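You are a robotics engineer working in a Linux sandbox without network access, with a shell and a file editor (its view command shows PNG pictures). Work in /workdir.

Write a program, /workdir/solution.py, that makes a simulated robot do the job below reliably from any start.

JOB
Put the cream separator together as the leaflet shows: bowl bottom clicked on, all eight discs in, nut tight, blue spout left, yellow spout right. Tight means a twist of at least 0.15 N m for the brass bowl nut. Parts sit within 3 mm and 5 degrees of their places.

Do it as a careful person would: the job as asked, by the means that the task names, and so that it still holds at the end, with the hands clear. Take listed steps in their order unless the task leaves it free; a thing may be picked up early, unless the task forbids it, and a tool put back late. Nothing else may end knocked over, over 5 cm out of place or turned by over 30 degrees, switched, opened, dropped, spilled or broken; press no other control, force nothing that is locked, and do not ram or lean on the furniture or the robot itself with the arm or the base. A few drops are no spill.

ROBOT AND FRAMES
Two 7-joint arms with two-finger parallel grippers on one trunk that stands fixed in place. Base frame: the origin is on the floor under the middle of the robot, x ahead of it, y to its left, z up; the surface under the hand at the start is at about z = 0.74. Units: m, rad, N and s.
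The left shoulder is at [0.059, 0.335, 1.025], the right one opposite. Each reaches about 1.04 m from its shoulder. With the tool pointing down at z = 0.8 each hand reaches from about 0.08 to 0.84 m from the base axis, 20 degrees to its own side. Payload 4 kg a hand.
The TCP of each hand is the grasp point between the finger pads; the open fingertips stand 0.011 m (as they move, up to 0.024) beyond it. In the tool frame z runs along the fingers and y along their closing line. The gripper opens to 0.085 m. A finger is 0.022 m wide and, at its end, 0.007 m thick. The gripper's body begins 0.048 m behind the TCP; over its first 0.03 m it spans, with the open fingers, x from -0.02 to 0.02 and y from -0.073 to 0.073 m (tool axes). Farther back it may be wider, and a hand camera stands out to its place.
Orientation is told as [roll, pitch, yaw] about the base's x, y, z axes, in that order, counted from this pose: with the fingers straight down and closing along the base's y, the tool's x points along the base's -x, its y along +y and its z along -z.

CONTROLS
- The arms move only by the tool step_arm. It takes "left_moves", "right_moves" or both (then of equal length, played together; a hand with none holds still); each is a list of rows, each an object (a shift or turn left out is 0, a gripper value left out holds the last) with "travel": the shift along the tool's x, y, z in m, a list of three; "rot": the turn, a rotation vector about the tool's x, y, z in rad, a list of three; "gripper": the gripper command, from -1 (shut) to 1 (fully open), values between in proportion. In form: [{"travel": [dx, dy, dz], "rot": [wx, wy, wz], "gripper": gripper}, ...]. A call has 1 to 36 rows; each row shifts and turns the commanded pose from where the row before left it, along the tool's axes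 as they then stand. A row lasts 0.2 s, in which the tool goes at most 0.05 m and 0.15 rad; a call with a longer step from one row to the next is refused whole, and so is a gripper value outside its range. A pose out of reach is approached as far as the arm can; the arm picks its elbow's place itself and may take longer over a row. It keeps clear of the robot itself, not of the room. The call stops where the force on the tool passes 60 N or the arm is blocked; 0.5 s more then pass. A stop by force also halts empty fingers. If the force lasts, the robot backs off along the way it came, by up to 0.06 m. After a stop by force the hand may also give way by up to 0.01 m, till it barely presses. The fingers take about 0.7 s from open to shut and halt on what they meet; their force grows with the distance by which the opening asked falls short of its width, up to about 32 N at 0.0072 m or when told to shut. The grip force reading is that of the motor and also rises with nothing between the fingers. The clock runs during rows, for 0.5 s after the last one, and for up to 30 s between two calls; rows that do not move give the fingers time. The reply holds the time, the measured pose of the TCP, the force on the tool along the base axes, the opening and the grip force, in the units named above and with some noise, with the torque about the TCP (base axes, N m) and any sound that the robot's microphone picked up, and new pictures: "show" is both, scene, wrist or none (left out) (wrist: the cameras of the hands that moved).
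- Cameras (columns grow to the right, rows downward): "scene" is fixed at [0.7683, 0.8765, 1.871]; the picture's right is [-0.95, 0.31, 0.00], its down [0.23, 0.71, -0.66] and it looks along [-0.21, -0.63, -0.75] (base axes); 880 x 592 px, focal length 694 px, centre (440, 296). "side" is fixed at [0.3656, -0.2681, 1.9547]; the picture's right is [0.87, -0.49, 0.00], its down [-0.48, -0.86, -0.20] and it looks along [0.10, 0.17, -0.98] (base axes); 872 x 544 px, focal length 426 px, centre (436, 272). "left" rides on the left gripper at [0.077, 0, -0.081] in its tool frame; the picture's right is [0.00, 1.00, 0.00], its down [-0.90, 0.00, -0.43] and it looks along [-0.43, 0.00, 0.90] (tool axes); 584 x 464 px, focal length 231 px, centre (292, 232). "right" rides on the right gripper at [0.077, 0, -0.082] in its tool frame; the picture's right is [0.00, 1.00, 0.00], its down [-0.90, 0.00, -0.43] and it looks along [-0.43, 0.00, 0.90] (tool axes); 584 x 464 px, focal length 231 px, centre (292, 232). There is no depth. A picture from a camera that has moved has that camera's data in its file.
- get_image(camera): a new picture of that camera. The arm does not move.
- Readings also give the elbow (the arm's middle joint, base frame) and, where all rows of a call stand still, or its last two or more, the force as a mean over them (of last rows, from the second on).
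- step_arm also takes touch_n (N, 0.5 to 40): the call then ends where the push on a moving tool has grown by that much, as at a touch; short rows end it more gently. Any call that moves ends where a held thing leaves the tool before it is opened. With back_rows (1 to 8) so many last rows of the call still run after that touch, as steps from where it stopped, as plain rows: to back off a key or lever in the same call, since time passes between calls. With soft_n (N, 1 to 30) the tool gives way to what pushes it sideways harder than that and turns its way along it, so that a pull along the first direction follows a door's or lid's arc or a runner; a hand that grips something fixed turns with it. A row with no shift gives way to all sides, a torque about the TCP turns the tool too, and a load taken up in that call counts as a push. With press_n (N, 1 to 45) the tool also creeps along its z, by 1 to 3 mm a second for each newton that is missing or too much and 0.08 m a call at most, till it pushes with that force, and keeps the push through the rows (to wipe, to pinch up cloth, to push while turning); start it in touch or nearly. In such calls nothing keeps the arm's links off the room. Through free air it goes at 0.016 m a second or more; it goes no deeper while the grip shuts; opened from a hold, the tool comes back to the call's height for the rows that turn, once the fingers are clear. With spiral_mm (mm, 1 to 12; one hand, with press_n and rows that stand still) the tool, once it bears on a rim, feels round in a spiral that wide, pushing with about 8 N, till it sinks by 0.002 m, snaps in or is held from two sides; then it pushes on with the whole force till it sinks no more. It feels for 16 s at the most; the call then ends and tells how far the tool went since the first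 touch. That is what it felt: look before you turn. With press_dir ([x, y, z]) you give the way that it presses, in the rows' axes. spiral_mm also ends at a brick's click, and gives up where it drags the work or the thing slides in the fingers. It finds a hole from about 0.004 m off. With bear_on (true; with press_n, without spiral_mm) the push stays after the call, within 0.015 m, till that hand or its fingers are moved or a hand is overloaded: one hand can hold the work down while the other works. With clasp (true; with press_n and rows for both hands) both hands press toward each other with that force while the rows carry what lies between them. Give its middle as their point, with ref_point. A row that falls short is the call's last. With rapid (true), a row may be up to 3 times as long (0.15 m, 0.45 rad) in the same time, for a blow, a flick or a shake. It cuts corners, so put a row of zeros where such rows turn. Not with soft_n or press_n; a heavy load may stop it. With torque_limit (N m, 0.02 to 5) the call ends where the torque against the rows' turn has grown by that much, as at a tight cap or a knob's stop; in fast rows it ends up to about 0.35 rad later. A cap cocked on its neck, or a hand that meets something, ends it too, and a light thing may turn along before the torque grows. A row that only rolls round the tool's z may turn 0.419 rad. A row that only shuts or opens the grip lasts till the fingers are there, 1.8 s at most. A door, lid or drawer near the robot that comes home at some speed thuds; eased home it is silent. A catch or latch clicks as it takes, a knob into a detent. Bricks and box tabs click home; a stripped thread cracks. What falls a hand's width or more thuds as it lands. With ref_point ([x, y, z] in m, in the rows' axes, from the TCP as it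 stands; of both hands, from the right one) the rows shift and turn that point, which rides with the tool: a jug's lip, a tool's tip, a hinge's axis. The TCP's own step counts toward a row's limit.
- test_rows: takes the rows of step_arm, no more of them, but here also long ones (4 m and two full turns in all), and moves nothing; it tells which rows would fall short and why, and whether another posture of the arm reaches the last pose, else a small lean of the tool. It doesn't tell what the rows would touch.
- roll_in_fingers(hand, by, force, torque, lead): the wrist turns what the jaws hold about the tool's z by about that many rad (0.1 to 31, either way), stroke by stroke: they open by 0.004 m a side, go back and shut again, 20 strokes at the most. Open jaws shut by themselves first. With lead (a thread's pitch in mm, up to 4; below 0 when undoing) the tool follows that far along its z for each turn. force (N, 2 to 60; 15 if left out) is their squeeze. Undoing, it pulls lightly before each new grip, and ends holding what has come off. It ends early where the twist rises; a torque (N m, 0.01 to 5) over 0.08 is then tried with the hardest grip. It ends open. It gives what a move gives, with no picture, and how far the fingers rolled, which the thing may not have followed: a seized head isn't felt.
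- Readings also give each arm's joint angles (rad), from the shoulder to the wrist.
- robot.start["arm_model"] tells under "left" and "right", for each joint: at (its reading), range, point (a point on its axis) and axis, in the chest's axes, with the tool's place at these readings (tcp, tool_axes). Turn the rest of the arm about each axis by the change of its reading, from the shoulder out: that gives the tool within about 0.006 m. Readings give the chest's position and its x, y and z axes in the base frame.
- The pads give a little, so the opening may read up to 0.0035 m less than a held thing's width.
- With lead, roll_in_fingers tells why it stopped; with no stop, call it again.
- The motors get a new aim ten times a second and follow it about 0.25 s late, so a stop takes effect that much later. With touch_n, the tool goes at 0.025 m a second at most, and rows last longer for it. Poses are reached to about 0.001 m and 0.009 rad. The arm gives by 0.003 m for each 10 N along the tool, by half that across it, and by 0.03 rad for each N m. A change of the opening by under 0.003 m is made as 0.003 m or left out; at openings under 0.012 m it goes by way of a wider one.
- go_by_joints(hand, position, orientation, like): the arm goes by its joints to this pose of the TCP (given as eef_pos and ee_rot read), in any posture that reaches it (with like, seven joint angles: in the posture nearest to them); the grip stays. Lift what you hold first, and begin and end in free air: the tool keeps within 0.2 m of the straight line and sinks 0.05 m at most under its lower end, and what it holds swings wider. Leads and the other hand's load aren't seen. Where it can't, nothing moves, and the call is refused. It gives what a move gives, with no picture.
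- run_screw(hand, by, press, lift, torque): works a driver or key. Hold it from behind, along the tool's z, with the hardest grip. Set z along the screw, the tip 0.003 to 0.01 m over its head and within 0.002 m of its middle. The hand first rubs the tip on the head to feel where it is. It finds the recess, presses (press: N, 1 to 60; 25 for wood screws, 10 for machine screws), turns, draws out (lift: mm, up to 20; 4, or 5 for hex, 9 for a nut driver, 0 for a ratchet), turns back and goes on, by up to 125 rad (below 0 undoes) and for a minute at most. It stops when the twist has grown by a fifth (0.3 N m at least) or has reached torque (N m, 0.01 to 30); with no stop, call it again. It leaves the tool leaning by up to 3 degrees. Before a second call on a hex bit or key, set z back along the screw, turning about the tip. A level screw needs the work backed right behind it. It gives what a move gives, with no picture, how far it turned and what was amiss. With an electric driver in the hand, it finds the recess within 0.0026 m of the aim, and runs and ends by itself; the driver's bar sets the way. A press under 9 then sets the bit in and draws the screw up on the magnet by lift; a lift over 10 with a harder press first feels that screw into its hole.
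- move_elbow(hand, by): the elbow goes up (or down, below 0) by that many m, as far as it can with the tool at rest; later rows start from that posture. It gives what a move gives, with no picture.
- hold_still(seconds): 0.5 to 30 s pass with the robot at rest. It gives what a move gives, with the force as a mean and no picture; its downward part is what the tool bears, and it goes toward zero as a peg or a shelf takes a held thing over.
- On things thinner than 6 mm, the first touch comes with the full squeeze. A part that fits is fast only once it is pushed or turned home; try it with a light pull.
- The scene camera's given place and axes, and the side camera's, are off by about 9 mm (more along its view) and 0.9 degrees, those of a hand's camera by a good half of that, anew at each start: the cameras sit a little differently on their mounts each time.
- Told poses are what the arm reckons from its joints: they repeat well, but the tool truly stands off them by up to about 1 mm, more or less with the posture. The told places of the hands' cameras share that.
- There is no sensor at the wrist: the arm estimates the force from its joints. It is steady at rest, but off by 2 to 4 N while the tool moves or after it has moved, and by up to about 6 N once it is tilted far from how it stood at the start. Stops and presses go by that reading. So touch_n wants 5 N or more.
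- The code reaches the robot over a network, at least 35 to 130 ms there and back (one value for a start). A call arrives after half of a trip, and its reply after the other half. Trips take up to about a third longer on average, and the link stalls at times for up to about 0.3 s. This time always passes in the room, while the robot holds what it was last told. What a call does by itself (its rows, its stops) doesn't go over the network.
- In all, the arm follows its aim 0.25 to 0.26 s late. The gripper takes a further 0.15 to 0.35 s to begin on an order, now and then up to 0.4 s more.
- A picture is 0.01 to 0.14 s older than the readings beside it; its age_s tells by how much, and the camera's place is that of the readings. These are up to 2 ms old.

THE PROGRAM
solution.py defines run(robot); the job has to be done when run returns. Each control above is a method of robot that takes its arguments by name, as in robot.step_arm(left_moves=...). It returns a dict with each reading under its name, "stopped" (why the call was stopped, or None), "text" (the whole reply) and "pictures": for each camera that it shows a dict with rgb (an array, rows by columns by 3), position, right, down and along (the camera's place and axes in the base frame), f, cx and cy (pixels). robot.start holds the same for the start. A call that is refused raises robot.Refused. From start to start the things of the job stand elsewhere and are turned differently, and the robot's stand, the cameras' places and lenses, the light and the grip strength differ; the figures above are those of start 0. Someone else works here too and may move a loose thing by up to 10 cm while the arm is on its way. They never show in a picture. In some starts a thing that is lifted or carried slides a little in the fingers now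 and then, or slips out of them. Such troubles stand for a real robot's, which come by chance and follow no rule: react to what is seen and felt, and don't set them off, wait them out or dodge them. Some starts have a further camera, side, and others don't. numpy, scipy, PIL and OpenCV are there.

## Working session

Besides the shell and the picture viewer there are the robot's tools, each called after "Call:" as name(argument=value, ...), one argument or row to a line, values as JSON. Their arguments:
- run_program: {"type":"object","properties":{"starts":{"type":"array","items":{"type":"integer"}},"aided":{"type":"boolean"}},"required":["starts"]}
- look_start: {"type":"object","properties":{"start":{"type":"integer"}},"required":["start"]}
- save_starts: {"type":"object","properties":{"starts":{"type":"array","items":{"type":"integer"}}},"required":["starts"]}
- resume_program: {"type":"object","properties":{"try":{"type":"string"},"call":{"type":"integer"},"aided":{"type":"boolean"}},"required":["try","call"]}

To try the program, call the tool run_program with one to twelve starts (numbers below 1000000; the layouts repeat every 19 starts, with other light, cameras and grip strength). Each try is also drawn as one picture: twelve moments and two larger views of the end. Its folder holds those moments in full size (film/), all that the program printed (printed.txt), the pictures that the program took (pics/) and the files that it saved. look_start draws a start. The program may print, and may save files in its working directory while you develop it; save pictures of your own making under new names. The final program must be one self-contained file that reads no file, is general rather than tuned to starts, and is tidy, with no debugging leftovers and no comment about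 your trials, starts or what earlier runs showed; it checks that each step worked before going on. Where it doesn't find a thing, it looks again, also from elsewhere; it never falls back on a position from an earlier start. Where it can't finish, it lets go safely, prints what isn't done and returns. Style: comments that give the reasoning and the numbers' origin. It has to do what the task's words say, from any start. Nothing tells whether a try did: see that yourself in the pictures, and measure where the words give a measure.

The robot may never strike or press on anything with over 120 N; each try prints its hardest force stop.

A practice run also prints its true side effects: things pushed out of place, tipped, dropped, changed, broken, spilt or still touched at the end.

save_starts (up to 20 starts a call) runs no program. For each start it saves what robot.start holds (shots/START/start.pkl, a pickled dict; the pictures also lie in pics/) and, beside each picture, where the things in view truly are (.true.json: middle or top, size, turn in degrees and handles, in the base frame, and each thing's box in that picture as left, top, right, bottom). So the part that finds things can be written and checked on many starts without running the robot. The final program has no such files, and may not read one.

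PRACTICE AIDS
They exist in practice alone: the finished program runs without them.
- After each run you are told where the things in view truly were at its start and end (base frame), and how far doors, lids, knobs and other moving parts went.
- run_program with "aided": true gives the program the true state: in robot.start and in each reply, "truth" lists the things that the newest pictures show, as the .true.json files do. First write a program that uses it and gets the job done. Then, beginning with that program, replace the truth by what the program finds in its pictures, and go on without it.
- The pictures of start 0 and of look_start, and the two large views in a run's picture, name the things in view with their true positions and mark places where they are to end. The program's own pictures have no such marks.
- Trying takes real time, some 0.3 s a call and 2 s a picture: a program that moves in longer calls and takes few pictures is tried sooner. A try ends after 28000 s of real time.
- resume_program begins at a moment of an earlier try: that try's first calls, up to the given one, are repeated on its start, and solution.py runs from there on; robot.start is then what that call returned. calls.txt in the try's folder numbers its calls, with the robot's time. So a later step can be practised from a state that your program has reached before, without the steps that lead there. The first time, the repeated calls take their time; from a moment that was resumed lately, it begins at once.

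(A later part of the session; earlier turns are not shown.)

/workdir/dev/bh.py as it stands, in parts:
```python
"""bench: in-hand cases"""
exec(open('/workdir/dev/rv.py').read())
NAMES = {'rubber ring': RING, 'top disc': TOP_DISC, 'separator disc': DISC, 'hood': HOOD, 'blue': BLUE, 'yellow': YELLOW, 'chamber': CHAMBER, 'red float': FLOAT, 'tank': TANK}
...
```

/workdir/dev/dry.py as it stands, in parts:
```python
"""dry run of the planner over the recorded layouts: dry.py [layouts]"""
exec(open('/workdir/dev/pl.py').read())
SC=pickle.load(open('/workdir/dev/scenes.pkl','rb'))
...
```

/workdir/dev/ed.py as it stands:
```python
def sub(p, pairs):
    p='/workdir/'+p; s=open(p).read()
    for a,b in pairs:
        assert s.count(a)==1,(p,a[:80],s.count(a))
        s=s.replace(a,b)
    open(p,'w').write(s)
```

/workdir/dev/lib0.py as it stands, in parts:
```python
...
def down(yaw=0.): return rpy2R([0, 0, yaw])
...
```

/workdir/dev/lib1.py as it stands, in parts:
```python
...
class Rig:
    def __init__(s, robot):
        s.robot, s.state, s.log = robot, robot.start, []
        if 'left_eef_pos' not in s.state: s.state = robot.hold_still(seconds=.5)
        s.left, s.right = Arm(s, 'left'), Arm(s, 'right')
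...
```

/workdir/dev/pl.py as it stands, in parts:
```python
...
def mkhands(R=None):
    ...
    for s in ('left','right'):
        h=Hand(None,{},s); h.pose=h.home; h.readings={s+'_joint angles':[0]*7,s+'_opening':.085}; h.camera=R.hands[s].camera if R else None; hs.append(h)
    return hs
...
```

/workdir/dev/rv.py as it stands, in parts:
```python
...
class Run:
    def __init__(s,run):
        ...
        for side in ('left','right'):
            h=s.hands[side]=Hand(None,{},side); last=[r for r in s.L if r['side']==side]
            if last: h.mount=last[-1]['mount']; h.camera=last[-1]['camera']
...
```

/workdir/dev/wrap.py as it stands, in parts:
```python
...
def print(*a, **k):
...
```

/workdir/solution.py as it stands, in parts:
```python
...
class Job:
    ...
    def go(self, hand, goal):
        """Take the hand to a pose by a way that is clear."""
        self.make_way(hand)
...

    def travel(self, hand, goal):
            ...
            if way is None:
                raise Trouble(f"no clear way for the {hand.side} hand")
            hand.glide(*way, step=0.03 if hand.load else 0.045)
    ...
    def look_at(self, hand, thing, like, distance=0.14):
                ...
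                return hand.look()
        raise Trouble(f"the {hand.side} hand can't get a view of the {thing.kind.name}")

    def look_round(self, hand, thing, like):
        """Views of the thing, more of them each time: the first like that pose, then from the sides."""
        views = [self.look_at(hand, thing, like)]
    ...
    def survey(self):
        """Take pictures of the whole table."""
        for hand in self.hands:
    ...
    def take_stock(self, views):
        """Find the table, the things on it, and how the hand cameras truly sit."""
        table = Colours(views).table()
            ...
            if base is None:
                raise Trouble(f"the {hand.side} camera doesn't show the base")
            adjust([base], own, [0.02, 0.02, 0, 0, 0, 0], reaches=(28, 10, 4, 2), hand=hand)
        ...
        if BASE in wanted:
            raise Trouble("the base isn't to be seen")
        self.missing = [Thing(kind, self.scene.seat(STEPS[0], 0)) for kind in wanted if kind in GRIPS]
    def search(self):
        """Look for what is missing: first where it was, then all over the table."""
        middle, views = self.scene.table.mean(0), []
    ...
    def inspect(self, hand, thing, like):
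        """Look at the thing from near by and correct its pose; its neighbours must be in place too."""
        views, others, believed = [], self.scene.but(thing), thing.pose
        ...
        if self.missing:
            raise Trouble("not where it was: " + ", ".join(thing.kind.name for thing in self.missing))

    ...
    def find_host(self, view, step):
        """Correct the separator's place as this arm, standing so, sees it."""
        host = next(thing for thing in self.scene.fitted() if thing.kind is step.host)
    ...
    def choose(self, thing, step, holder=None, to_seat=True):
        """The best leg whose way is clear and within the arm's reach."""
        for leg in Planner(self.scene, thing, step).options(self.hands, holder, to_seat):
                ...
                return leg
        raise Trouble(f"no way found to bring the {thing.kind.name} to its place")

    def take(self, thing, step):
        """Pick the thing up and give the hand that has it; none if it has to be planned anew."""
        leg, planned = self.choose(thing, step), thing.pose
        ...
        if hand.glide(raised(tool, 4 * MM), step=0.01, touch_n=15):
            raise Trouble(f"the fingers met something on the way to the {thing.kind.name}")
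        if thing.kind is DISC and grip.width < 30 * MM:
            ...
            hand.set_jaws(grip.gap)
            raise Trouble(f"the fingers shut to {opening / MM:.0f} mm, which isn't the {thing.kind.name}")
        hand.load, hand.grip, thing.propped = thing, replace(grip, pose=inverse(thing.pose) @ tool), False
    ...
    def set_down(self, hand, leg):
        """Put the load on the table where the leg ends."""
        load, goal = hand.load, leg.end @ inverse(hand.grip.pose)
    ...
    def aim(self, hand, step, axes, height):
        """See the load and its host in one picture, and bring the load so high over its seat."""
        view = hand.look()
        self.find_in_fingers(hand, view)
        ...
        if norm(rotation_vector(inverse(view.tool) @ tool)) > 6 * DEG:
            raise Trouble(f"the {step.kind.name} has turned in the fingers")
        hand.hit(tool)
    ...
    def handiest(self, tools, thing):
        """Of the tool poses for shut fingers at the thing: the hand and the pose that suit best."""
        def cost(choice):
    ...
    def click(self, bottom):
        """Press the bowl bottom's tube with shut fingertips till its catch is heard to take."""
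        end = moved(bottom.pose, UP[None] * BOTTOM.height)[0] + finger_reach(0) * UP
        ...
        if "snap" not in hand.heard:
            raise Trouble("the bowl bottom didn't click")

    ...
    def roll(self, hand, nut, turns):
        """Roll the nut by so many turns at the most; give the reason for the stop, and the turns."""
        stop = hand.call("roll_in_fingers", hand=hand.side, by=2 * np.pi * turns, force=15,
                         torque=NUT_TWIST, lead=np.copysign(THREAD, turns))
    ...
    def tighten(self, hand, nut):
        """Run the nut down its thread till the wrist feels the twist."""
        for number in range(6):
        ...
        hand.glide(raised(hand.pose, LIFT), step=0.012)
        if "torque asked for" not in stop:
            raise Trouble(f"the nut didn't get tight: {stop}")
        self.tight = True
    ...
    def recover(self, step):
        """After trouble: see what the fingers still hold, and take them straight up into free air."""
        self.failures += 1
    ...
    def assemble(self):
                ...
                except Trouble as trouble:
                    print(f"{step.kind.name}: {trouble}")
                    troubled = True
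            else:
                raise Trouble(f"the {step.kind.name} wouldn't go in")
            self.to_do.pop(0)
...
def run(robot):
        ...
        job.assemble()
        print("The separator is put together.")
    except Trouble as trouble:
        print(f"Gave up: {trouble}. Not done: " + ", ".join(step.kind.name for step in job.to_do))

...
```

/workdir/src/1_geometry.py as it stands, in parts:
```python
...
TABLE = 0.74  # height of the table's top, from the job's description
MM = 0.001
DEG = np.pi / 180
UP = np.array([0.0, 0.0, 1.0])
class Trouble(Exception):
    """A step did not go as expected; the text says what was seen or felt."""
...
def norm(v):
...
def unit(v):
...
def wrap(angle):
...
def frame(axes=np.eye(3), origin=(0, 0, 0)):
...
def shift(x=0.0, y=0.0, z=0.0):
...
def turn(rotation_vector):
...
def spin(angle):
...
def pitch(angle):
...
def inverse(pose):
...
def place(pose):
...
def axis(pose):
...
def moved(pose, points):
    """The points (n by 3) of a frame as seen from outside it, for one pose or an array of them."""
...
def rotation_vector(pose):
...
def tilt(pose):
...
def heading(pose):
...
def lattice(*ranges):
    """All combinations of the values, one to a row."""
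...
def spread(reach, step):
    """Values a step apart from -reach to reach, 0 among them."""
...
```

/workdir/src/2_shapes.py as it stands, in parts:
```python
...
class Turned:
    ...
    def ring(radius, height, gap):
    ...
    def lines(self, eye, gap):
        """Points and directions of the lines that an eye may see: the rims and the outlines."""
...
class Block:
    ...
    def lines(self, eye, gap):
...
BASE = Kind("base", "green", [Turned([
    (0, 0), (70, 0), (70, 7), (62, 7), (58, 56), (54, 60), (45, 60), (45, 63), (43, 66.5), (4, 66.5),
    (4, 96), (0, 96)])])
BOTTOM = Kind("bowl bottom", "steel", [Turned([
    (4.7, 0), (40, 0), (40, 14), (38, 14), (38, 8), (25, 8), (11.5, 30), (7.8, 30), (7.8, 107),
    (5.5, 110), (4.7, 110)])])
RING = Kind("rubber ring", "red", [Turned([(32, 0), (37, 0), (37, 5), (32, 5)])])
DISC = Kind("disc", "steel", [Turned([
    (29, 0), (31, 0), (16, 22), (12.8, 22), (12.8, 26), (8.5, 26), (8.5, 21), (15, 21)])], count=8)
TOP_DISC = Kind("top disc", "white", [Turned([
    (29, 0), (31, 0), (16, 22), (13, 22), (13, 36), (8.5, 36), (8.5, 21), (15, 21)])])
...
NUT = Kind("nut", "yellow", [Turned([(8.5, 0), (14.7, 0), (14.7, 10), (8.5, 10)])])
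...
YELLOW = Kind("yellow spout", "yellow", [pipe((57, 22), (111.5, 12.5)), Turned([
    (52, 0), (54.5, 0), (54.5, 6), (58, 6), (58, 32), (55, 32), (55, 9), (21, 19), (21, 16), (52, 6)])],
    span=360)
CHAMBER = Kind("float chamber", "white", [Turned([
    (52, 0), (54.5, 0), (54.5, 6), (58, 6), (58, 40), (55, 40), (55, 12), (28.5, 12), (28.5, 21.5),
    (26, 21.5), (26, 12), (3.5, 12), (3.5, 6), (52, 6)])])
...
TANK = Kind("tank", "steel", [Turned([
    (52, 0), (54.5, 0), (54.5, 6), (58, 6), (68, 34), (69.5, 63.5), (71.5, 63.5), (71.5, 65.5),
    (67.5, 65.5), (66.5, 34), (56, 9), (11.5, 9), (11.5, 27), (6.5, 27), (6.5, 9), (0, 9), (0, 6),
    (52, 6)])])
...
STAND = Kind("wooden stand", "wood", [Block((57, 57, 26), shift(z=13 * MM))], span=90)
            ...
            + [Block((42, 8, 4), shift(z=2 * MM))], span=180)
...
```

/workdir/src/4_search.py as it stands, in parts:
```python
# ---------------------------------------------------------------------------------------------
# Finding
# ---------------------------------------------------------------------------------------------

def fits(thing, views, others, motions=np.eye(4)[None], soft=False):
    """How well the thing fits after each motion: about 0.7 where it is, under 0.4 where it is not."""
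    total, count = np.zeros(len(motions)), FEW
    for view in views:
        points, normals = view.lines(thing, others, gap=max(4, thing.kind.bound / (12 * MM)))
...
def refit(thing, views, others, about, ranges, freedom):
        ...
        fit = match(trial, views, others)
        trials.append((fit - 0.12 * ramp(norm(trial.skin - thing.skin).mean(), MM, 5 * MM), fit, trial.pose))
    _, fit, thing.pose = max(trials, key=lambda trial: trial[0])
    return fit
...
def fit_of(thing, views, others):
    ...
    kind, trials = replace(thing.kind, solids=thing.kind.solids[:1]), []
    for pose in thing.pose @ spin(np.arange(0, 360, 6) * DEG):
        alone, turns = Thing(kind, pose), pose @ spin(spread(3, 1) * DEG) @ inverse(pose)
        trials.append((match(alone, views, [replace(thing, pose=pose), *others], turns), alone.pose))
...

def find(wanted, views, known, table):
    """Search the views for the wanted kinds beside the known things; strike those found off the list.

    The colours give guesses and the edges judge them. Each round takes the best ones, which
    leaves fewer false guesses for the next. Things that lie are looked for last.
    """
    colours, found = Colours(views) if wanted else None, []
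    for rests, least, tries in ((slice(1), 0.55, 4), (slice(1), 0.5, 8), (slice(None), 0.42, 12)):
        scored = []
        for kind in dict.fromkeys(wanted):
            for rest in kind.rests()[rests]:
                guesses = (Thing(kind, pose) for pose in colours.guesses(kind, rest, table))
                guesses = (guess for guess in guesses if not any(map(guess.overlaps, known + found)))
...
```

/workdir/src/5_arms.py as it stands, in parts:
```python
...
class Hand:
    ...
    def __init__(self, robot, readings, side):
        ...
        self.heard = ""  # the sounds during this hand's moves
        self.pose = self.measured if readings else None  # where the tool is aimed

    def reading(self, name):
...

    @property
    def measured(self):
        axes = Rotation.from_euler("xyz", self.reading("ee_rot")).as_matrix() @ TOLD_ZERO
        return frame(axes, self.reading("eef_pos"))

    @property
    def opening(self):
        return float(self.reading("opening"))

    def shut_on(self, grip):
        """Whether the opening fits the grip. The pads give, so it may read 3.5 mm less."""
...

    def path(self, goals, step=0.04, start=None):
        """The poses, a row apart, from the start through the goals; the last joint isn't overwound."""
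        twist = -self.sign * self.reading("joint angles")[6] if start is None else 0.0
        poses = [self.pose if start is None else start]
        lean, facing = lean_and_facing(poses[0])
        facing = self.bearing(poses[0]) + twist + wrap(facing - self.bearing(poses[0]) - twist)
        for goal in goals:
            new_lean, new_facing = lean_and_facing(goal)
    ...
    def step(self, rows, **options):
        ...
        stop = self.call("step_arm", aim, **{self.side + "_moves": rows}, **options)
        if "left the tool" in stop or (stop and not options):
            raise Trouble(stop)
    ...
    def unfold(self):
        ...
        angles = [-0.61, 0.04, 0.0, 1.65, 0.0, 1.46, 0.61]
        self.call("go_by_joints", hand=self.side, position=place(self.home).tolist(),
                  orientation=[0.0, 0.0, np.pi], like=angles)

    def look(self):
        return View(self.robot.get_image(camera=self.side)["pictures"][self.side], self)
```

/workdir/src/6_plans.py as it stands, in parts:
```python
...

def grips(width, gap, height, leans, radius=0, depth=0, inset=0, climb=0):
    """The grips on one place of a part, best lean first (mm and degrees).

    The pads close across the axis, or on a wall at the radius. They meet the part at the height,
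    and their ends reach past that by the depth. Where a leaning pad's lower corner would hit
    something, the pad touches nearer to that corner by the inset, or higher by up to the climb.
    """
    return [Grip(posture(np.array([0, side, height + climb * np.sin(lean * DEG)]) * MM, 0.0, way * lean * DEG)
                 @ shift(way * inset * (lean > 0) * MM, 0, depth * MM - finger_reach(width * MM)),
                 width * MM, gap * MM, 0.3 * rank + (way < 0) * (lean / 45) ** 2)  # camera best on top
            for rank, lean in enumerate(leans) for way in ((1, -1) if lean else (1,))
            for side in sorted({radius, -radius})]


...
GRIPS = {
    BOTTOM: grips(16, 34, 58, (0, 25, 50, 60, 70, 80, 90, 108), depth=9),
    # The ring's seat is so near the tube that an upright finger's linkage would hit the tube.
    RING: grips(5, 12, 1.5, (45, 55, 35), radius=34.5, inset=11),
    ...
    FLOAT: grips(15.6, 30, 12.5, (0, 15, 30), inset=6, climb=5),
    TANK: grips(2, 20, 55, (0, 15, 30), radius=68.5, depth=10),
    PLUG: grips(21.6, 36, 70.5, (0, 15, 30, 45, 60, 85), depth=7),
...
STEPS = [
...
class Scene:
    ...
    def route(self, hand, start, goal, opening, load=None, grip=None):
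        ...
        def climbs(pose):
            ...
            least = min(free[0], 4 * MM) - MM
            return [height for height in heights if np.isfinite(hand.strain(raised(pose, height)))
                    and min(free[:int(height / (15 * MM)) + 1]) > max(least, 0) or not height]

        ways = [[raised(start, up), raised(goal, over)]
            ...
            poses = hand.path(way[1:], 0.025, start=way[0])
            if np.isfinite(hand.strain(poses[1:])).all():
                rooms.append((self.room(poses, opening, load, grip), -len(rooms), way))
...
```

```bash
cd /workdir && cat > /tmp/e.py <<'E'
exec(open('dev/ed.py').read())
sub('src/4_search.py',[
('''        trials.append((fit - 0.12 * ramp(norm(trial.skin - thing.skin).mean(), MM, 5 * MM), fit, trial.pose))
''','''        doubt = 0.15 * ramp(norm(trial.skin - thing.skin).max(), 1.5 * MM, 7 * MM)
        trials.append((fit - doubt, fit, trial.pose))
'''),
('''    for pose in thing.pose @ spin(np.arange(0, 360, 6) * DEG):
''','''    for pose in thing.pose @ spin(spread(30 if thing.fitted else 180, 6) * DEG):
'''),
('''def find(wanted, views, known, table):
    """Search the views for the wanted kinds beside the known things; strike those found off the list.

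    The colours give guesses and the edges judge them. Each round takes the best ones, which
    leaves fewer false guesses for the next. Things that lie are looked for last.
    """
    colours, found = Colours(views) if wanted else None, []
    for rests, least, tries in ((slice(1), 0.55, 4), (slice(1), 0.5, 8), (slice(None), 0.42, 12)):
        scored = []
        for kind in dict.fromkeys(wanted):
            for rest in kind.rests()[rests]:
''','''def find(wanted, views, known, table, fallen=False):
    """Search the views for the wanted kinds beside the known things; strike those found off the list.

    The colours give guesses and the edges judge them. Each round takes the best ones, which
    leaves fewer false guesses for the next. Unless they may have fallen, things are taken to
    stand upright till the last round.
    """
    colours, found = Colours(views) if wanted else None, []
    for upright, least, tries in ((not fallen, 0.55, 4), (not fallen, 0.5, 8), (False, SURE, 12)):
        scored = []
        for kind in dict.fromkeys(wanted):
            for rest in kind.rests()[:1 if upright else None]:
'''),
('''# Finding
# ---------------------------------------------------------------------------------------------

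''','''# Finding
# ---------------------------------------------------------------------------------------------

SURE = 0.42  # the least fit of a thing that counts as seen


''')])
sub('src/5_arms.py',[
('''        self.pose = self.measured if readings else None  # where the tool is aimed
''','''        self.pose = self.measured  # where the tool is aimed
'''),
('''    def shut_on(self, grip):''','''    @property
    def twisted(self):
        """Whether the shoulder or the wrist has flipped over, as each may when it passes through
        its straight position. The wrist tells that only while the fingers point down."""
        joints = abs(self.reading("joint angles"))
        return joints[0] > 1.9 or joints[2] > 1.6 or (joints[4] > 1.5 and tilt(self.pose @ DOWN) < 35 * DEG)

    def shut_on(self, grip):'''),
('''    def path(self, goals, step=0.04, start=None):
        """The poses, a row apart, from the start through the goals; the last joint isn't overwound."""
        twist = -self.sign * self.reading("joint angles")[6] if start is None else 0.0
        poses = [self.pose if start is None else start]
        lean, facing = lean_and_facing(poses[0])
        facing = self.bearing(poses[0]) + twist + wrap(facing - self.bearing(poses[0]) - twist)
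''','''    def reaches(self, poses):
        """Whether the poses come within the arm's limits and stay there."""
        within = np.isfinite(self.strain(poses))
        return within[within.argmax():].all()

    def path(self, goals, step=0.04, start=None):
        """The poses, a row apart, from the start through the goals; the last joint isn't overwound."""
        poses = [self.pose if start is None else start]
        lean, facing = lean_and_facing(poses[0])
        twist = wrap(facing - self.bearing(poses[0]))
        if start is None and abs(twist) > 2.4:  # only the joint tells which way round it is wound
            wound = -self.sign * self.reading("joint angles")[6]
            twist = wound + wrap(twist - wound)
        facing = self.bearing(poses[0]) + twist
'''),
('''        self.call("go_by_joints", hand=self.side, position=place(self.home).tolist(),
                  orientation=[0.0, 0.0, np.pi], like=angles)
''','''        try:
            self.call("go_by_joints", hand=self.side, position=place(self.home).tolist(),
                      orientation=[0.0, 0.0, np.pi], like=angles)
        except Trouble:
            self.glide(self.home)
''')])
sub('src/6_plans.py',[
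('''def grips(width, gap, height, leans, radius=0, depth=0, inset=0, climb=0):''','''def grips(width, gap, height, leans, radius=0, flare=0, depth=0, inset=0, climb=0):'''),
('''    The pads close across the axis, or on a wall at the radius. They meet the part at the height,
    and their ends reach past that by the depth. Where a leaning pad's lower corner would hit
    something, the pad touches nearer to that corner by the inset, or higher by up to the climb.
    """
    return [Grip(posture(np.array([0, side, height + climb * np.sin(lean * DEG)]) * MM, 0.0, way * lean * DEG)
                 @ shift(way * inset * (lean > 0) * MM, 0, depth * MM - finger_reach(width * MM)),
                 width * MM, gap * MM, 0.3 * rank + (way < 0) * (lean / 45) ** 2)  # camera best on top
            for rank, lean in enumerate(leans) for way in ((1, -1) if lean else (1,))
            for side in sorted({radius, -radius})]
''','''    The pads close across the axis, or on a wall at the radius that may flare outward. They meet the
    part at the height, and their ends reach past that by the depth. Where a leaning pad's lower
    corner would hit something, the pad touches nearer to that corner by the inset, or higher by up
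    to the climb.
    """
    found = []
    for (rank, lean), side in product(enumerate(leans), (-1, 1) if radius else (1,)):
        wall = shift(0, side * radius * MM, (height + climb * np.sin(lean * DEG)) * MM) \\
            @ turn([-side * flare * DEG, 0, 0])
        for way in (1, -1) if lean else (1,):
            pads = shift(way * inset * (lean > 0) * MM, 0, depth * MM - finger_reach(width * MM))
            cost = 0.3 * rank + (way < 0) * (lean / 45) ** 2  # the camera is best on top
            found.append(Grip(wall @ pitch(-way * lean * DEG) @ DOWN @ pads, width * MM, gap * MM, cost))
    return found
'''),
('''    BOTTOM: grips(16, 34, 58, (0, 25, 50, 60, 70, 80, 90, 108), depth=9),
''','''    BOTTOM: grips(15.6, 30, 58, (0, 25, 50, 60, 70, 80, 90, 100, 108), depth=9)
    + grips(15.6, 30, 42, (70, 80, 90, 100, 108), depth=9),
'''),
('radius=68.5, depth=10','radius=68.5, flare=4.5, depth=10'),
('''            return [height for height in heights if np.isfinite(hand.strain(raised(pose, height)))
                    and min(free[:int(height / (15 * MM)) + 1]) > max(least, 0) or not height]
''','''            within = np.isfinite(hand.strain(raised(pose, heights)))
            return [height for height, fine in zip(heights, within | ~within[0])
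                    if fine and min(free[:int(height / (15 * MM)) + 1]) > max(least, 0) or not height]
'''),
('if np.isfinite(hand.strain(poses[1:])).all():','if hand.reaches(poses):'),
('''            if (own[:, 2] - needs).min() < TABLE + 0.5 * MM \\
                    or (grip is not hand.grip and room_among([there], own, needs) <= 0):
''','''            held = grip is hand.grip  # what is held already may be let go a little over the table
            if (own[:, 2] - needs).min() < TABLE + (-5 if held else 0.5) * MM \\
                    or (not held and room_among([there], own, needs) <= 0):
''')])
sub('dev/rv.py',[("Hand(None,{},side)","Hand(None,{side+'_ee_rot':[0,0,0],side+'_eef_pos':[0,0,0]},side)")])
sub('dev/pl.py',[("Hand(None,{},s)","Hand(None,{s+'_ee_rot':[0,0,0],s+'_eef_pos':[0,0,0]},s)")])
E
python3 /tmp/e.py && cat > src/7_job.py <<'E'
# ---------------------------------------------------------------------------------------------
# The job
# ---------------------------------------------------------------------------------------------

# Where the left hand first looks from (x, y, z, facing and lean in degrees); the right one
# mirrors it. All are higher than the leaflet, the highest thing. The last two face sideways,
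# which tells a shifted camera from shifted things.
SURVEY = [(0.40, 0.52, 1.05, 20, 10), (0.36, 0.28, 1.04, 0, 10), (0.55, 0.44, 1.05, 15, 25),
          (0.56, 0.18, 1.05, -15, 25), (0.50, -0.02, 1.05, -30, 20), (0.48, 0.0, 1.04, -130, 5),
          (0.48, 0.02, 1.04, 70, 5)]
NUT_TWIST = 0.4  # N m: well over the 0.15 asked for, and the fingers still hold it
THREAD = 1.5  # mm, the pitch of the nut
# To what radius and at what height (mm) a fingertip pushes a part that hangs on one side.
NUDGES = {RING: (34, 8.3), DISC: (25, 9), TOP_DISC: (25, 9)}


@dataclass
class Progress:
    """How far the present step has come."""

    placed: Thing = None  # let go in its seat, and not yet found good
    failures: int = 0  # with the present grip
    remedies: int = 0  # for a part that didn't sit well
    bias: np.ndarray = 0 * UP  # of the aim, after the part has hung on a rim


class Job:
    def __init__(self, robot):
        self.robot, readings = robot, dict(robot.start)
        self.hands = [Hand(robot, readings, side) for side in ("left", "right")]
        self.scene = None
        self.missing = []  # things that aren't where they were believed to be
        self.sought = False  # whether all of these have been looked for
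        self.to_do, self.now = list(STEPS), Progress()
        self.tight = False  # the nut
        self.doubts = []  # parts that are in, but don't seem to sit well

    # ----- Getting about -----

    def park(self, hand):
        if hand.twisted:  # on the way there the tool turns with the arm, which spares the last joint
            turned = lean_and_facing(hand.pose)[1] + hand.bearing(hand.home) - hand.bearing(hand.pose)
            self.travel(hand, posture(place(hand.home), turned))
            hand.unfold()
        elif norm(place(hand.pose) - place(hand.home)) > 20 * MM:
            self.travel(hand, hand.home)

    def make_way(self, hand):
        """Send the other hand home, and unfold this one if it has to be and can."""
        self.park(*without(self.hands, hand))
        if hand.twisted and hand.load is None:
            self.park(hand)

    def can_follow(self, hand, goals):
        self.make_way(hand)  # the robot counts the other arm as in the way
        return hand.can_follow(goals)

    def go(self, hand, goal):
        """Take the hand to a pose by a way that is clear."""
        self.make_way(hand)
        self.travel(hand, goal)

    def travel(self, hand, goal):
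        way = self.scene.route(hand, hand.pose, goal, hand.opening, hand.load, hand.grip)
        try:
            if way is None:
                raise Trouble(f"no clear way for the {hand.side} hand")
            hand.glide(*way, step=0.03 if hand.load else 0.045)
        except Trouble as trouble:
            if "left the tool" not in str(trouble):
                self.scene.refused.append((hand, goal))
            raise

    def look_at(self, hand, thing, like, distance=0.14):
        """A view of the thing from a pose like the given one; None if the arm gets to none."""
        self.make_way(hand)
        for tool in islice(self.scene.viewpoints(hand, thing, like, distance + 1.2 * thing.kind.bound), 6):
            way = self.scene.route(hand, hand.pose, tool, hand.opening)
            if way and hand.can_follow(way):
                self.travel(hand, tool)
                return hand.look()
        return None

    def look_round(self, hand, thing, like):
        """Views of the thing, more of them each time: the first like that pose, then from the sides."""
        views, sides = [], posture(thing.middle + 0.1 * UP, lean_and_facing(like)[1] + np.array([80, -80]) * DEG)
        for pose in (like, *sides[np.argsort(hand.strain(sides))]):
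            view = self.look_at(hand, thing, pose)
            if view:
                views.append(view)
                yield views
        if not views:
            self.scene.refused.append((hand, like))
            raise Trouble(f"the {hand.side} hand can't get a view of the {thing.kind.name}")

    # ----- Finding things -----

    def survey(self):
        """Take pictures of the whole table."""
        for hand in self.hands:
            hand.unfold()
        views = []
        for hand in self.hands:
            for x, y, z, facing, lean in SURVEY:
                hand.glide(posture((x, hand.sign * y, z), hand.sign * facing * DEG, lean * DEG))
                views.append(hand.look())
            hand.glide(raised(hand.pose, 0.04), hand.home)
        return views

    def take_stock(self, views):
        """Find the table, the things on it, and how the hand cameras truly sit."""
        table = Colours(views).table()
        for hand in self.hands:
            own = [view for view in views if view.hand is hand]
            own.sort(key=lambda view: -np.sum(view.paints["green"][view.free], dtype=float))
            base = next((found for view in own for found in find([BASE], [view], [], table)), None)
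            if base is None:
                raise Trouble(f"the {hand.side} camera doesn't show the base")
            adjust([base], own, [0.02, 0.02, 0, 0, 0, 0], reaches=(28, 10, 4, 2), hand=hand)
            for view in own:
                view.mask_fingers()
        table = Colours(views).table()
        wanted = [BASE, LEAFLET, STAND, REST] + [step.kind for step in STEPS]
        things = find(wanted, views, [], table)
        for hand in self.hands:
            marks = [replace(thing) for thing in things if not thing.lies and thing.kind not in (RING, LEAFLET)]
            adjust(marks, [view for view in views if view.hand is hand], [3 * MM, 3 * MM, 0, 0, 0, 0],
                   marks, (4, 2, 1.5, 1.5), hand=hand)
        things += find(wanted, views, things, table)  # the truer mounts may bring out more
        if BASE in wanted:
            raise Trouble("the base isn't to be seen")
        self.scene = Scene(table, things)
        for thing in things:
            thing.fitted = thing.kind is BASE
            settle(thing, best_views(thing, views, 8), things)
        self.missing = [Thing(kind, self.scene.seat(STEPS[0], 0)) for kind in wanted if kind in GRIPS]

    def search(self):
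        """Look for what is missing: first where it was, then all over the table."""
        middle, views, self.sought = self.scene.table.mean(0), [], True
        spots = [np.r_[middle + (corner - middle) * share, TABLE]
                 for corner in self.scene.table for share in (0.25, 0.6)]
        last = place(self.missing[-1].pose) * (1, 1, 0) + TABLE * UP
        for number, spot in enumerate([last, last] + sorted(spots, key=lambda spot: norm(spot - last))):
            hand = min(self.hands, key=lambda hand: norm(spot - hand.shoulder))
            facing = np.arctan2(*(spot - hand.shoulder)[1::-1]) + (-1) ** number * 70 * DEG
            view = self.look_at(hand, Thing(NUT, frame(origin=spot)), posture(spot, facing, 15 * DEG), 0.3)
            views += [view] if view else []
            if view and len(views) > 1:
                wanted = [thing.kind for thing in self.missing]
                for thing in find(wanted, views, self.scene.things, self.scene.table, fallen=True):
                    settle(thing, best_views(thing, views), self.scene.things)
                    self.scene.things.append(thing)
                    self.missing.remove(next(other for other in self.missing if other.kind is thing.kind))
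            if not self.missing:
                return

    def lose(self, thing):
        self.scene.things.remove(thing)
        self.missing.append(thing)
        self.sought = False

    def gone(self, thing, view):
        """Whether the view shows that the thing is no longer where it was."""
        others = self.scene.but(thing)
        return len(view.lines(thing, others)[0]) > 3 * FEW \
            and fits(thing, [view], others, slides(thing, 4 * MM, MM)).max() < 0.3

    def inspect(self, hand, thing, like):
        """Look at the thing from near by and correct its pose; its neighbours must be in place too."""
        views, others, believed = [], self.scene.but(thing), thing.pose
        for views in self.look_round(hand, thing, like):
            if len(views) > (thing.propped or thing.kind is RING):  # one view doesn't tell height and tilt
                thing.pose = believed
                if not thing.propped:
                    match(thing, views, others, slides(thing, 9 * MM, 1.5 * MM), soft=True)
                if settle(thing, views, others) > SURE:
                    break
        else:
            self.lose(thing)
        for other in others:
            if other.kind in GRIPS and not other.fitted and norm(other.middle - thing.middle) < 0.2 \
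                    and views[0].read(views[0].free, views[0].project(other.skin)[0]).all() \
                    and self.gone(other, views[0]):
                self.lose(other)
        if self.missing and not self.sought:
            raise Trouble("not where it was: " + ", ".join(thing.kind.name for thing in self.missing))

    def seen_in_fingers(self, hand, view):
        """Correct the grip by the picture: a part may slide along the pads and turn between them."""
        seen = replace(hand.load, pose=view.tool @ inverse(hand.grip.pose))
        pads = view.tool @ shift(z=finger_reach(hand.opening) - 5 * MM)
        slips = [spread(6 * MM, 3 * MM), [0], np.arange(-9, 31, 3) * MM,
                 spread(6 * DEG, 3 * DEG), spread(24 * DEG, 3 * DEG), [0]]
        if refit(seen, [view], self.scene.but(hand.load), pads, slips, [MM, MM, MM, 2 * DEG, 3 * DEG, DEG]) < SURE:
            return False
        hand.load.pose, hand.grip = seen.pose, replace(hand.grip, pose=inverse(seen.pose) @ view.tool)
        return True

    def find_host(self, view, step):
        """Correct the separator's place as this arm, standing so, sees it."""
        host = next(thing for thing in self.scene.fitted() if thing.kind is step.host)
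        if unit(view.eye - host.middle)[2] < 0.7 or view.read(view.free, view.project(host.skin)[0]).mean() < 0.3:
            return  # a flat or partial view tells less than is known
        seen = replace(host)
        adjust([seen], [view], [1.5 * MM, 1.5 * MM, 0, 0, 0, 0], self.scene.but(host), (4, 2, 1.5, 1.5))
        if match(seen, [view], self.scene.but(host)) > 0.3:
            change = seen.pose @ inverse(host.pose)
            for thing in self.scene.fitted():
                thing.pose = change @ thing.pose

    # ----- Picking and placing -----

    def choose(self, thing, step, holder=None, to_seat=True):
        """The best leg whose way is clear and within the arm's reach."""
        for leg in Planner(self.scene, thing, step).options(self.hands, holder, to_seat):
            hand, grip = leg.hand, replace(leg.grip, pose=inverse(thing.pose) @ leg.start)
            lifted = raised(leg.start, self.scene.lift(thing))
            way = self.scene.route(hand, lifted, raised(leg.end, leg.hover), grip.width, thing, grip)
            lead = [] if holder else [raised(leg.start, 3 * LIFT), leg.start, lifted]
            if way and self.can_follow(hand, lead + way + [leg.end]):
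                return leg
        raise Trouble(f"no way found to bring the {thing.kind.name} to its place")

    def take(self, thing, step):
        """Pick the thing up and give the hand that has it; none if it has to be planned anew."""
        leg, planned = self.choose(thing, step), thing.pose
        hand, grip = leg.hand, leg.grip
        self.inspect(hand, thing, leg.start)
        if norm(thing.skin - moved(planned, thing.kind.skin)).max() > 4 * MM:
            return None
        tool = thing.pose @ inverse(planned) @ leg.start
        hand.set_jaws(grip.gap)
        self.go(hand, raised(tool, LIFT))
        hand.hit(raised(tool, LIFT))
        if self.gone(thing, hand.look()):
            self.lose(thing)
            raise Trouble(f"the {thing.kind.name} has been moved")
        if hand.glide(raised(tool, 4 * MM), step=0.01, touch_n=15):
            raise Trouble(f"the fingers met something on the way to the {thing.kind.name}")
        if thing.kind is DISC and grip.width < 30 * MM:
            # Its neck is only 5 mm high, and fingers that have less than all of it ride over it.
            # So they close in first, and then bear lightly on the shoulder as they shut.
            hand.hit(raised(tool, 3 * MM))
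            hand.set_jaws(grip.width + 3.5 * MM)
            hand.glide(raised(tool, -1.3 * MM), step=2 * MM)
        else:
            hand.hit(tool)
        hand.set_jaws(0)
        if not hand.shut_on(grip):
            opening = hand.opening
            hand.set_jaws(grip.gap)
            raise Trouble(f"the fingers shut to {opening / MM:.0f} mm, which isn't the {thing.kind.name}")
        hand.load, hand.grip, thing.propped = thing, replace(grip, pose=inverse(thing.pose) @ tool), False
        hand.glide(raised(tool, self.scene.lift(thing)), step=0.012)
        if not self.seen_in_fingers(hand, hand.look()):
            hand.glide(tool, step=4 * MM, touch_n=7)  # whatever they hold goes back
            self.let_go(hand)
            self.lose(thing)
            raise Trouble(f"the {thing.kind.name} isn't seen in the fingers")
        return hand

    def let_go(self, hand):
        gap, hand.load, hand.grip = hand.grip.gap, None, None
        hand.set_jaws(gap)
        hand.glide(raised(hand.pose, 8 * MM), raised(hand.pose, LIFT), step=0.012)

    def lower(self, hand, tool):
        """Go down to the tool pose; tell whether something was met first."""
        # 2 mm a row keeps the push under 10 N more, though a stop comes a quarter second late.
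        for goal, row in ((raised(tool, 10 * MM), 4 * MM), (tool, 2 * MM)):
            if hand.pose[2, 3] > goal[2, 3] and hand.glide(goal, step=row, touch_n=7):
                return True
        return False

    def set_down(self, hand, leg):
        """Put the load on the table where the leg ends."""
        load, goal = hand.load, leg.end @ inverse(hand.grip.pose)
        self.go(hand, raised(leg.end, LIFT))
        self.seen_in_fingers(hand, hand.look())
        tool = goal @ hand.grip.pose
        hand.hit(raised(tool, LIFT / 2))
        self.lower(hand, raised(tool, -3 * MM))
        load.pose = goal
        self.let_go(hand)

    def aim(self, hand, step, axes, height):
        """See the load and its host in one picture, and bring the load so high over its seat.
        Give the tool's pose for the end of the way down."""
        view = hand.look()
        if not self.seen_in_fingers(hand, view):
            raise Trouble(f"the {step.kind.name} isn't seen in the fingers")
        self.find_host(view, step)
        tool = frame(axes, place(self.scene.seat(step, step.stop)) + self.now.bias) @ hand.grip.pose
        if norm(rotation_vector(inverse(view.tool) @ tool)) > 6 * DEG:
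            raise Trouble(f"the {step.kind.name} has turned in the fingers")
        hand.hit(raised(tool, height))
        return tool

    def sink(self, hand, step, tool):
        """Lower the load to the tool pose. Where it bears on a rim, feel round till it goes in."""
        beyond, high = 0 if step.kind is DISC and step.stop > step.seat else 2 * MM, np.inf
        for _ in range(6):
            before, touched = high, self.lower(hand, raised(tool, -beyond))
            high = hand.pose[2, 3] - tool[2, 3]
            if touched and before - 2 * MM < high > 3.5 * MM:  # a first touch may be the reading's noise
                hand.step([{}] * 2, press_n=8, spiral_mm=4, press_dir=(-hand.pose[2, :3]).tolist())
                if hand.pose[2, 3] - tool[2, 3] > high - 1.5 * MM:
                    break
                high = hand.pose[2, 3] - tool[2, 3]
                tool = raised(frame(tool[:3, :3], place(hand.pose)), -high)
            if high < 3.5 * MM:
                return
        raise Trouble(f"the {step.kind.name} stays {high / MM:.0f} mm too high")

    def insert(self, hand, leg, step):
        """Carry the load over its seat, lower it in, and see that it is there."""
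        load, goal = hand.load, leg.end @ inverse(hand.grip.pose)
        # From a little to the side, the load doesn't hide its seat from the camera.
        hover = raised(leg.end, leg.hover)
        away = unit((place(goal) - place(hover @ hand.camera)) * (1, 1, 0))
        for share in (1, 0.5, 0):
            aside = shift(*away * share * (load.kind.radius + 15 * MM)) @ hover
            if hand.strain(aside) < 2 and self.scene.room(aside, hand.opening, load, hand.grip) > 5 * MM:
                break
        self.go(hand, aside)
        tool = self.aim(hand, step, goal[:3, :3], leg.hover)
        if step.kind is RING:  # it has 1 mm of play in the bowl, so it is aimed again from close by
            self.lower(hand, raised(tool, 8 * MM))
            tool = self.aim(hand, step, goal[:3, :3], 8 * MM)
        self.sink(hand, step, tool)
        if self.seen_in_fingers(hand, hand.look()):
            if norm(place(load.pose) - place(self.scene.seat(step, step.stop))) > 6 * MM:
                raise Trouble(f"the {step.kind.name} has slid in the fingers and isn't in its seat")
            if step.kind in (YELLOW, CHAMBER, TANK) and tilt(load.pose) > 2 * DEG and self.now.failures < 2:
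                # Such a foot has half a millimetre of play, and it hangs without a force to be felt.
                self.now.bias = self.now.bias + MM * unit(axis(load.pose) * (1, 1, 0))
                raise Trouble(f"the {step.kind.name} hangs on the rim")

    # ----- Making fast -----

    def handiest(self, tools, thing):
        """Of the tool poses for shut fingers at the thing: the hand and the pose that suit best."""
        def cost(choice):
            room = self.scene.room(raised(choice[1], np.array([0, 0.02])), 0, thing)
            return self.scene.strain(choice[0], raised(choice[1], 0.02)) + 9 * ramp(room, 3 * MM, 0)

        return min(product(self.hands, tools), key=cost)

    @property
    def clicked(self):
        return any("snap" in hand.heard for hand in self.hands)

    def click(self, bottom):
        """Press the bowl bottom's tube with shut fingertips till its catch is heard to take."""
        end = moved(bottom.pose, UP[None] * BOTTOM.height)[0] + finger_reach(0) * UP
        hand, tool = self.handiest(posture(end, np.arange(12) * 30 * DEG), bottom)
        hand.set_jaws(0)
        self.go(hand, raised(tool, 0.02))
        hand.hit(raised(tool, 0.01))
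        hand.glide(raised(tool, -4 * MM), step=2 * MM, touch_n=7)
        for force in (20, 30, 38, 45):
            if not self.clicked:
                hand.step([{}] * 6, press_n=force)
        hand.glide(raised(hand.pose, LIFT), step=0.012)
        if not self.clicked:
            raise Trouble("the bowl bottom didn't click")

    def nudge(self, thing, seen):
        """Push the high side of a part inward with a fingertip, till it drops off what it hangs on:
        the ring off the bowl's rim, a disc off the ring."""
        outward, (radius, height) = unit(-axis(seen.pose) * (1, 1, 0)), NUDGES[thing.kind]
        tip = place(thing.pose) + ((radius + 7) * outward + height * UP) * MM  # a fingertip is 7 mm thick
        facings, leans = lattice(np.arctan2(*outward[1::-1]) + np.array([-90, 90]) * DEG, [30 * DEG, 45 * DEG]).T
        hand, tool = self.handiest(posture(tip, facings, leans) @ shift(11 * MM, 0, -finger_reach(0)), thing)
        outside = shift(*14 * MM * outward) @ tool
        hand.set_jaws(0)
        self.go(hand, raised(outside, 0.02))
        hand.hit(outside)
        hand.glide(tool, step=2 * MM, touch_n=7)
        hand.glide(outside, raised(outside, LIFT), step=0.012)

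    def tighten(self, hand, nut):
        """Run the nut down its thread till the wrist feels the twist."""
        for number in range(6):
            if number or hand.load is None:
                # The fingertips may sink by two turns' lead in a call, and must stay clear of the hood.
                tips = place(nut.pose) + (2 + 2 * THREAD) * MM * UP
                tool = posture(tips + finger_reach(29.4 * MM) * UP, lean_and_facing(hand.pose)[1])
                if norm(place(tool) - place(hand.pose)) > 10 * MM:
                    hand, tool = self.handiest(tool @ spin(np.arange(12) * 30 * DEG), nut)
                    hand.set_jaws(43 * MM)
                    self.go(hand, raised(tool, LIFT))
                hand.hit(tool)
            hand.load = hand.grip = None
            stop = hand.call("roll_in_fingers", hand=hand.side, by=4 * np.pi, force=15, torque=NUT_TWIST, lead=THREAD)
            if stop:
                break
        hand.glide(raised(hand.pose, LIFT), step=0.012)
        if "torque asked for" not in stop:
            raise Trouble(f"the nut didn't get tight: {stop}")
        self.tight = True

    # ----- The steps -----

    def nearest(self, thing):
        return min(self.hands, key=lambda hand: norm(place(hand.pose) - thing.middle))

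    def check(self, thing):
        """Look at a part in its seat. Give it as it is seen, if it is, and whether it sits well."""
        hand, others = self.nearest(thing), self.scene.but(thing)
        offsets = [spread(2 * MM, 2 * MM)] * 2 + [np.arange(-2, 11, 2) * MM] + [spread(12 * DEG, 3 * DEG)] * 2 + [[0]]
        freedom = [1.5 * MM, 1.5 * MM, 2 * MM, 4 * DEG, 4 * DEG, 5 * DEG * thing.aimed]
        views = self.look_round(hand, thing, hand.pose)
        for some in chain(islice(views, 1, None), []):
            seen = replace(thing)
            refit(seen, some, others, thing.pose, offsets, freedom)
            fit, error = fit_of(seen, some, others), inverse(thing.pose) @ seen.pose
            # Half of what the job allows, but the tilt of a small part can't be told that finely.
            good = fit > SURE and abs(place(error)[2]) < 3 * MM and abs(heading(error)) * thing.aimed < 2.5 * DEG \
                and tilt(error) < max(2.3 * DEG, 0.6 * (15 * MM / thing.kind.radius) ** 2 * 25 * DEG)
            self.report(thing, seen, fit, some)
            if good:
                break
        return seen if fit > SURE else None, good

    def release(self, thing, step):
        thing.pose, thing.fitted, self.now.placed = self.scene.seat(step, step.seat), True, thing

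    def bring(self, step):
        """Go on with bringing the step's part to its seat."""
        hand = next((hand for hand in self.hands if hand.load), None)
        if hand is None:
            loose = [thing for thing in self.scene.things if thing.kind is step.kind and not thing.fitted]
            if self.missing and not (self.sought and loose):
                return self.search()
            hand, self.now.failures = self.take(min(loose, key=self.scene.off_axis), step), 0
            if hand is None:
                return
        thing = hand.load
        leg = self.choose(thing, step, hand, to_seat=self.now.failures < 4)
        if not leg.final:
            return self.set_down(hand, leg)
        self.insert(hand, leg, step)
        self.release(thing, step)
        if step.kind is NUT:
            self.tighten(hand, thing)
        else:
            self.let_go(hand)

    def finish(self, step):
        """Check the part that was let go, and mend what is amiss; tell whether the step is done."""
        thing = self.now.placed
        thing.pose = self.scene.seat(step, step.seat)
        if step.kind is NUT and not self.tight:
            self.tighten(self.nearest(thing), thing)
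        seen, good = self.check(thing)
        fast = {BOTTOM: self.clicked, NUT: self.tight}.get(step.kind)
        if seen is None and not fast:
            self.now.placed = None
            self.lose(thing)
            raise Trouble(f"the {step.kind.name} isn't seen in its seat")
        if not good and not fast and self.now.remedies < 4:
            self.now.remedies += 1
            if step.kind in NUDGES:
                self.nudge(thing, seen)
            else:  # it is taken up again
                thing.pose, thing.fitted, thing.propped, self.now.placed = seen.pose, False, True, None
            return False
        if step.kind is BOTTOM and not fast:
            self.click(seen)
        if not good:
            self.doubts.append(step.kind.name)
        return True

    def recover(self, step):
        """After trouble: see what the fingers still hold, and take them straight up into free air."""
        self.now.failures += 1
        for hand in self.hands:
            load = hand.load
            if load is not None:
                hand.call("hold_still", seconds=1.0)
                if not hand.shut_on(hand.grip) and hand.opening < hand.grip.width:
                    hand.load = hand.grip = None
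                    if self.scene.off_axis(load) < 6 * MM:  # it may have fallen into its seat
                        self.release(load, step)
                    else:
                        self.lose(load)
                    hand.set_jaws(30 * MM)
            if hand.load is not None:
                hand.glide(raised(hand.pose, self.scene.lift(load)), step=0.012)
            elif self.scene.room(hand.pose, hand.opening) < 8 * MM or hand.pose[2, 3] < TABLE + 0.06:
                hand.glide(raised(hand.pose, LIFT), step=0.012)

    def assemble(self):
        self.take_stock(self.survey())
        while self.to_do:
            step, troubled, self.now = self.to_do[0], False, Progress()
            for _ in range(24):
                try:
                    if troubled:
                        self.recover(step)
                    troubled = False
                    if self.now.placed is None:
                        self.bring(step)
                    elif self.finish(step):
                        break
                except Trouble as trouble:
                    print(f"{step.kind.name}: {trouble}")
                    troubled = True
            else:
                raise Trouble(f"the {step.kind.name} wouldn't go in")
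            self.to_do.pop(0)
        for hand in self.hands:
            self.park(hand)


def run(robot):
    job = Job(robot)
    try:
        job.assemble()
        print("The separator is put together.", *(f"The {name} may not sit well." for name in job.doubts))
    except Trouble as trouble:
        print(f"Gave up: {trouble}. Not done: " + ", ".join(step.kind.name for step in job.to_do))
E
```

```text
(no output)
```

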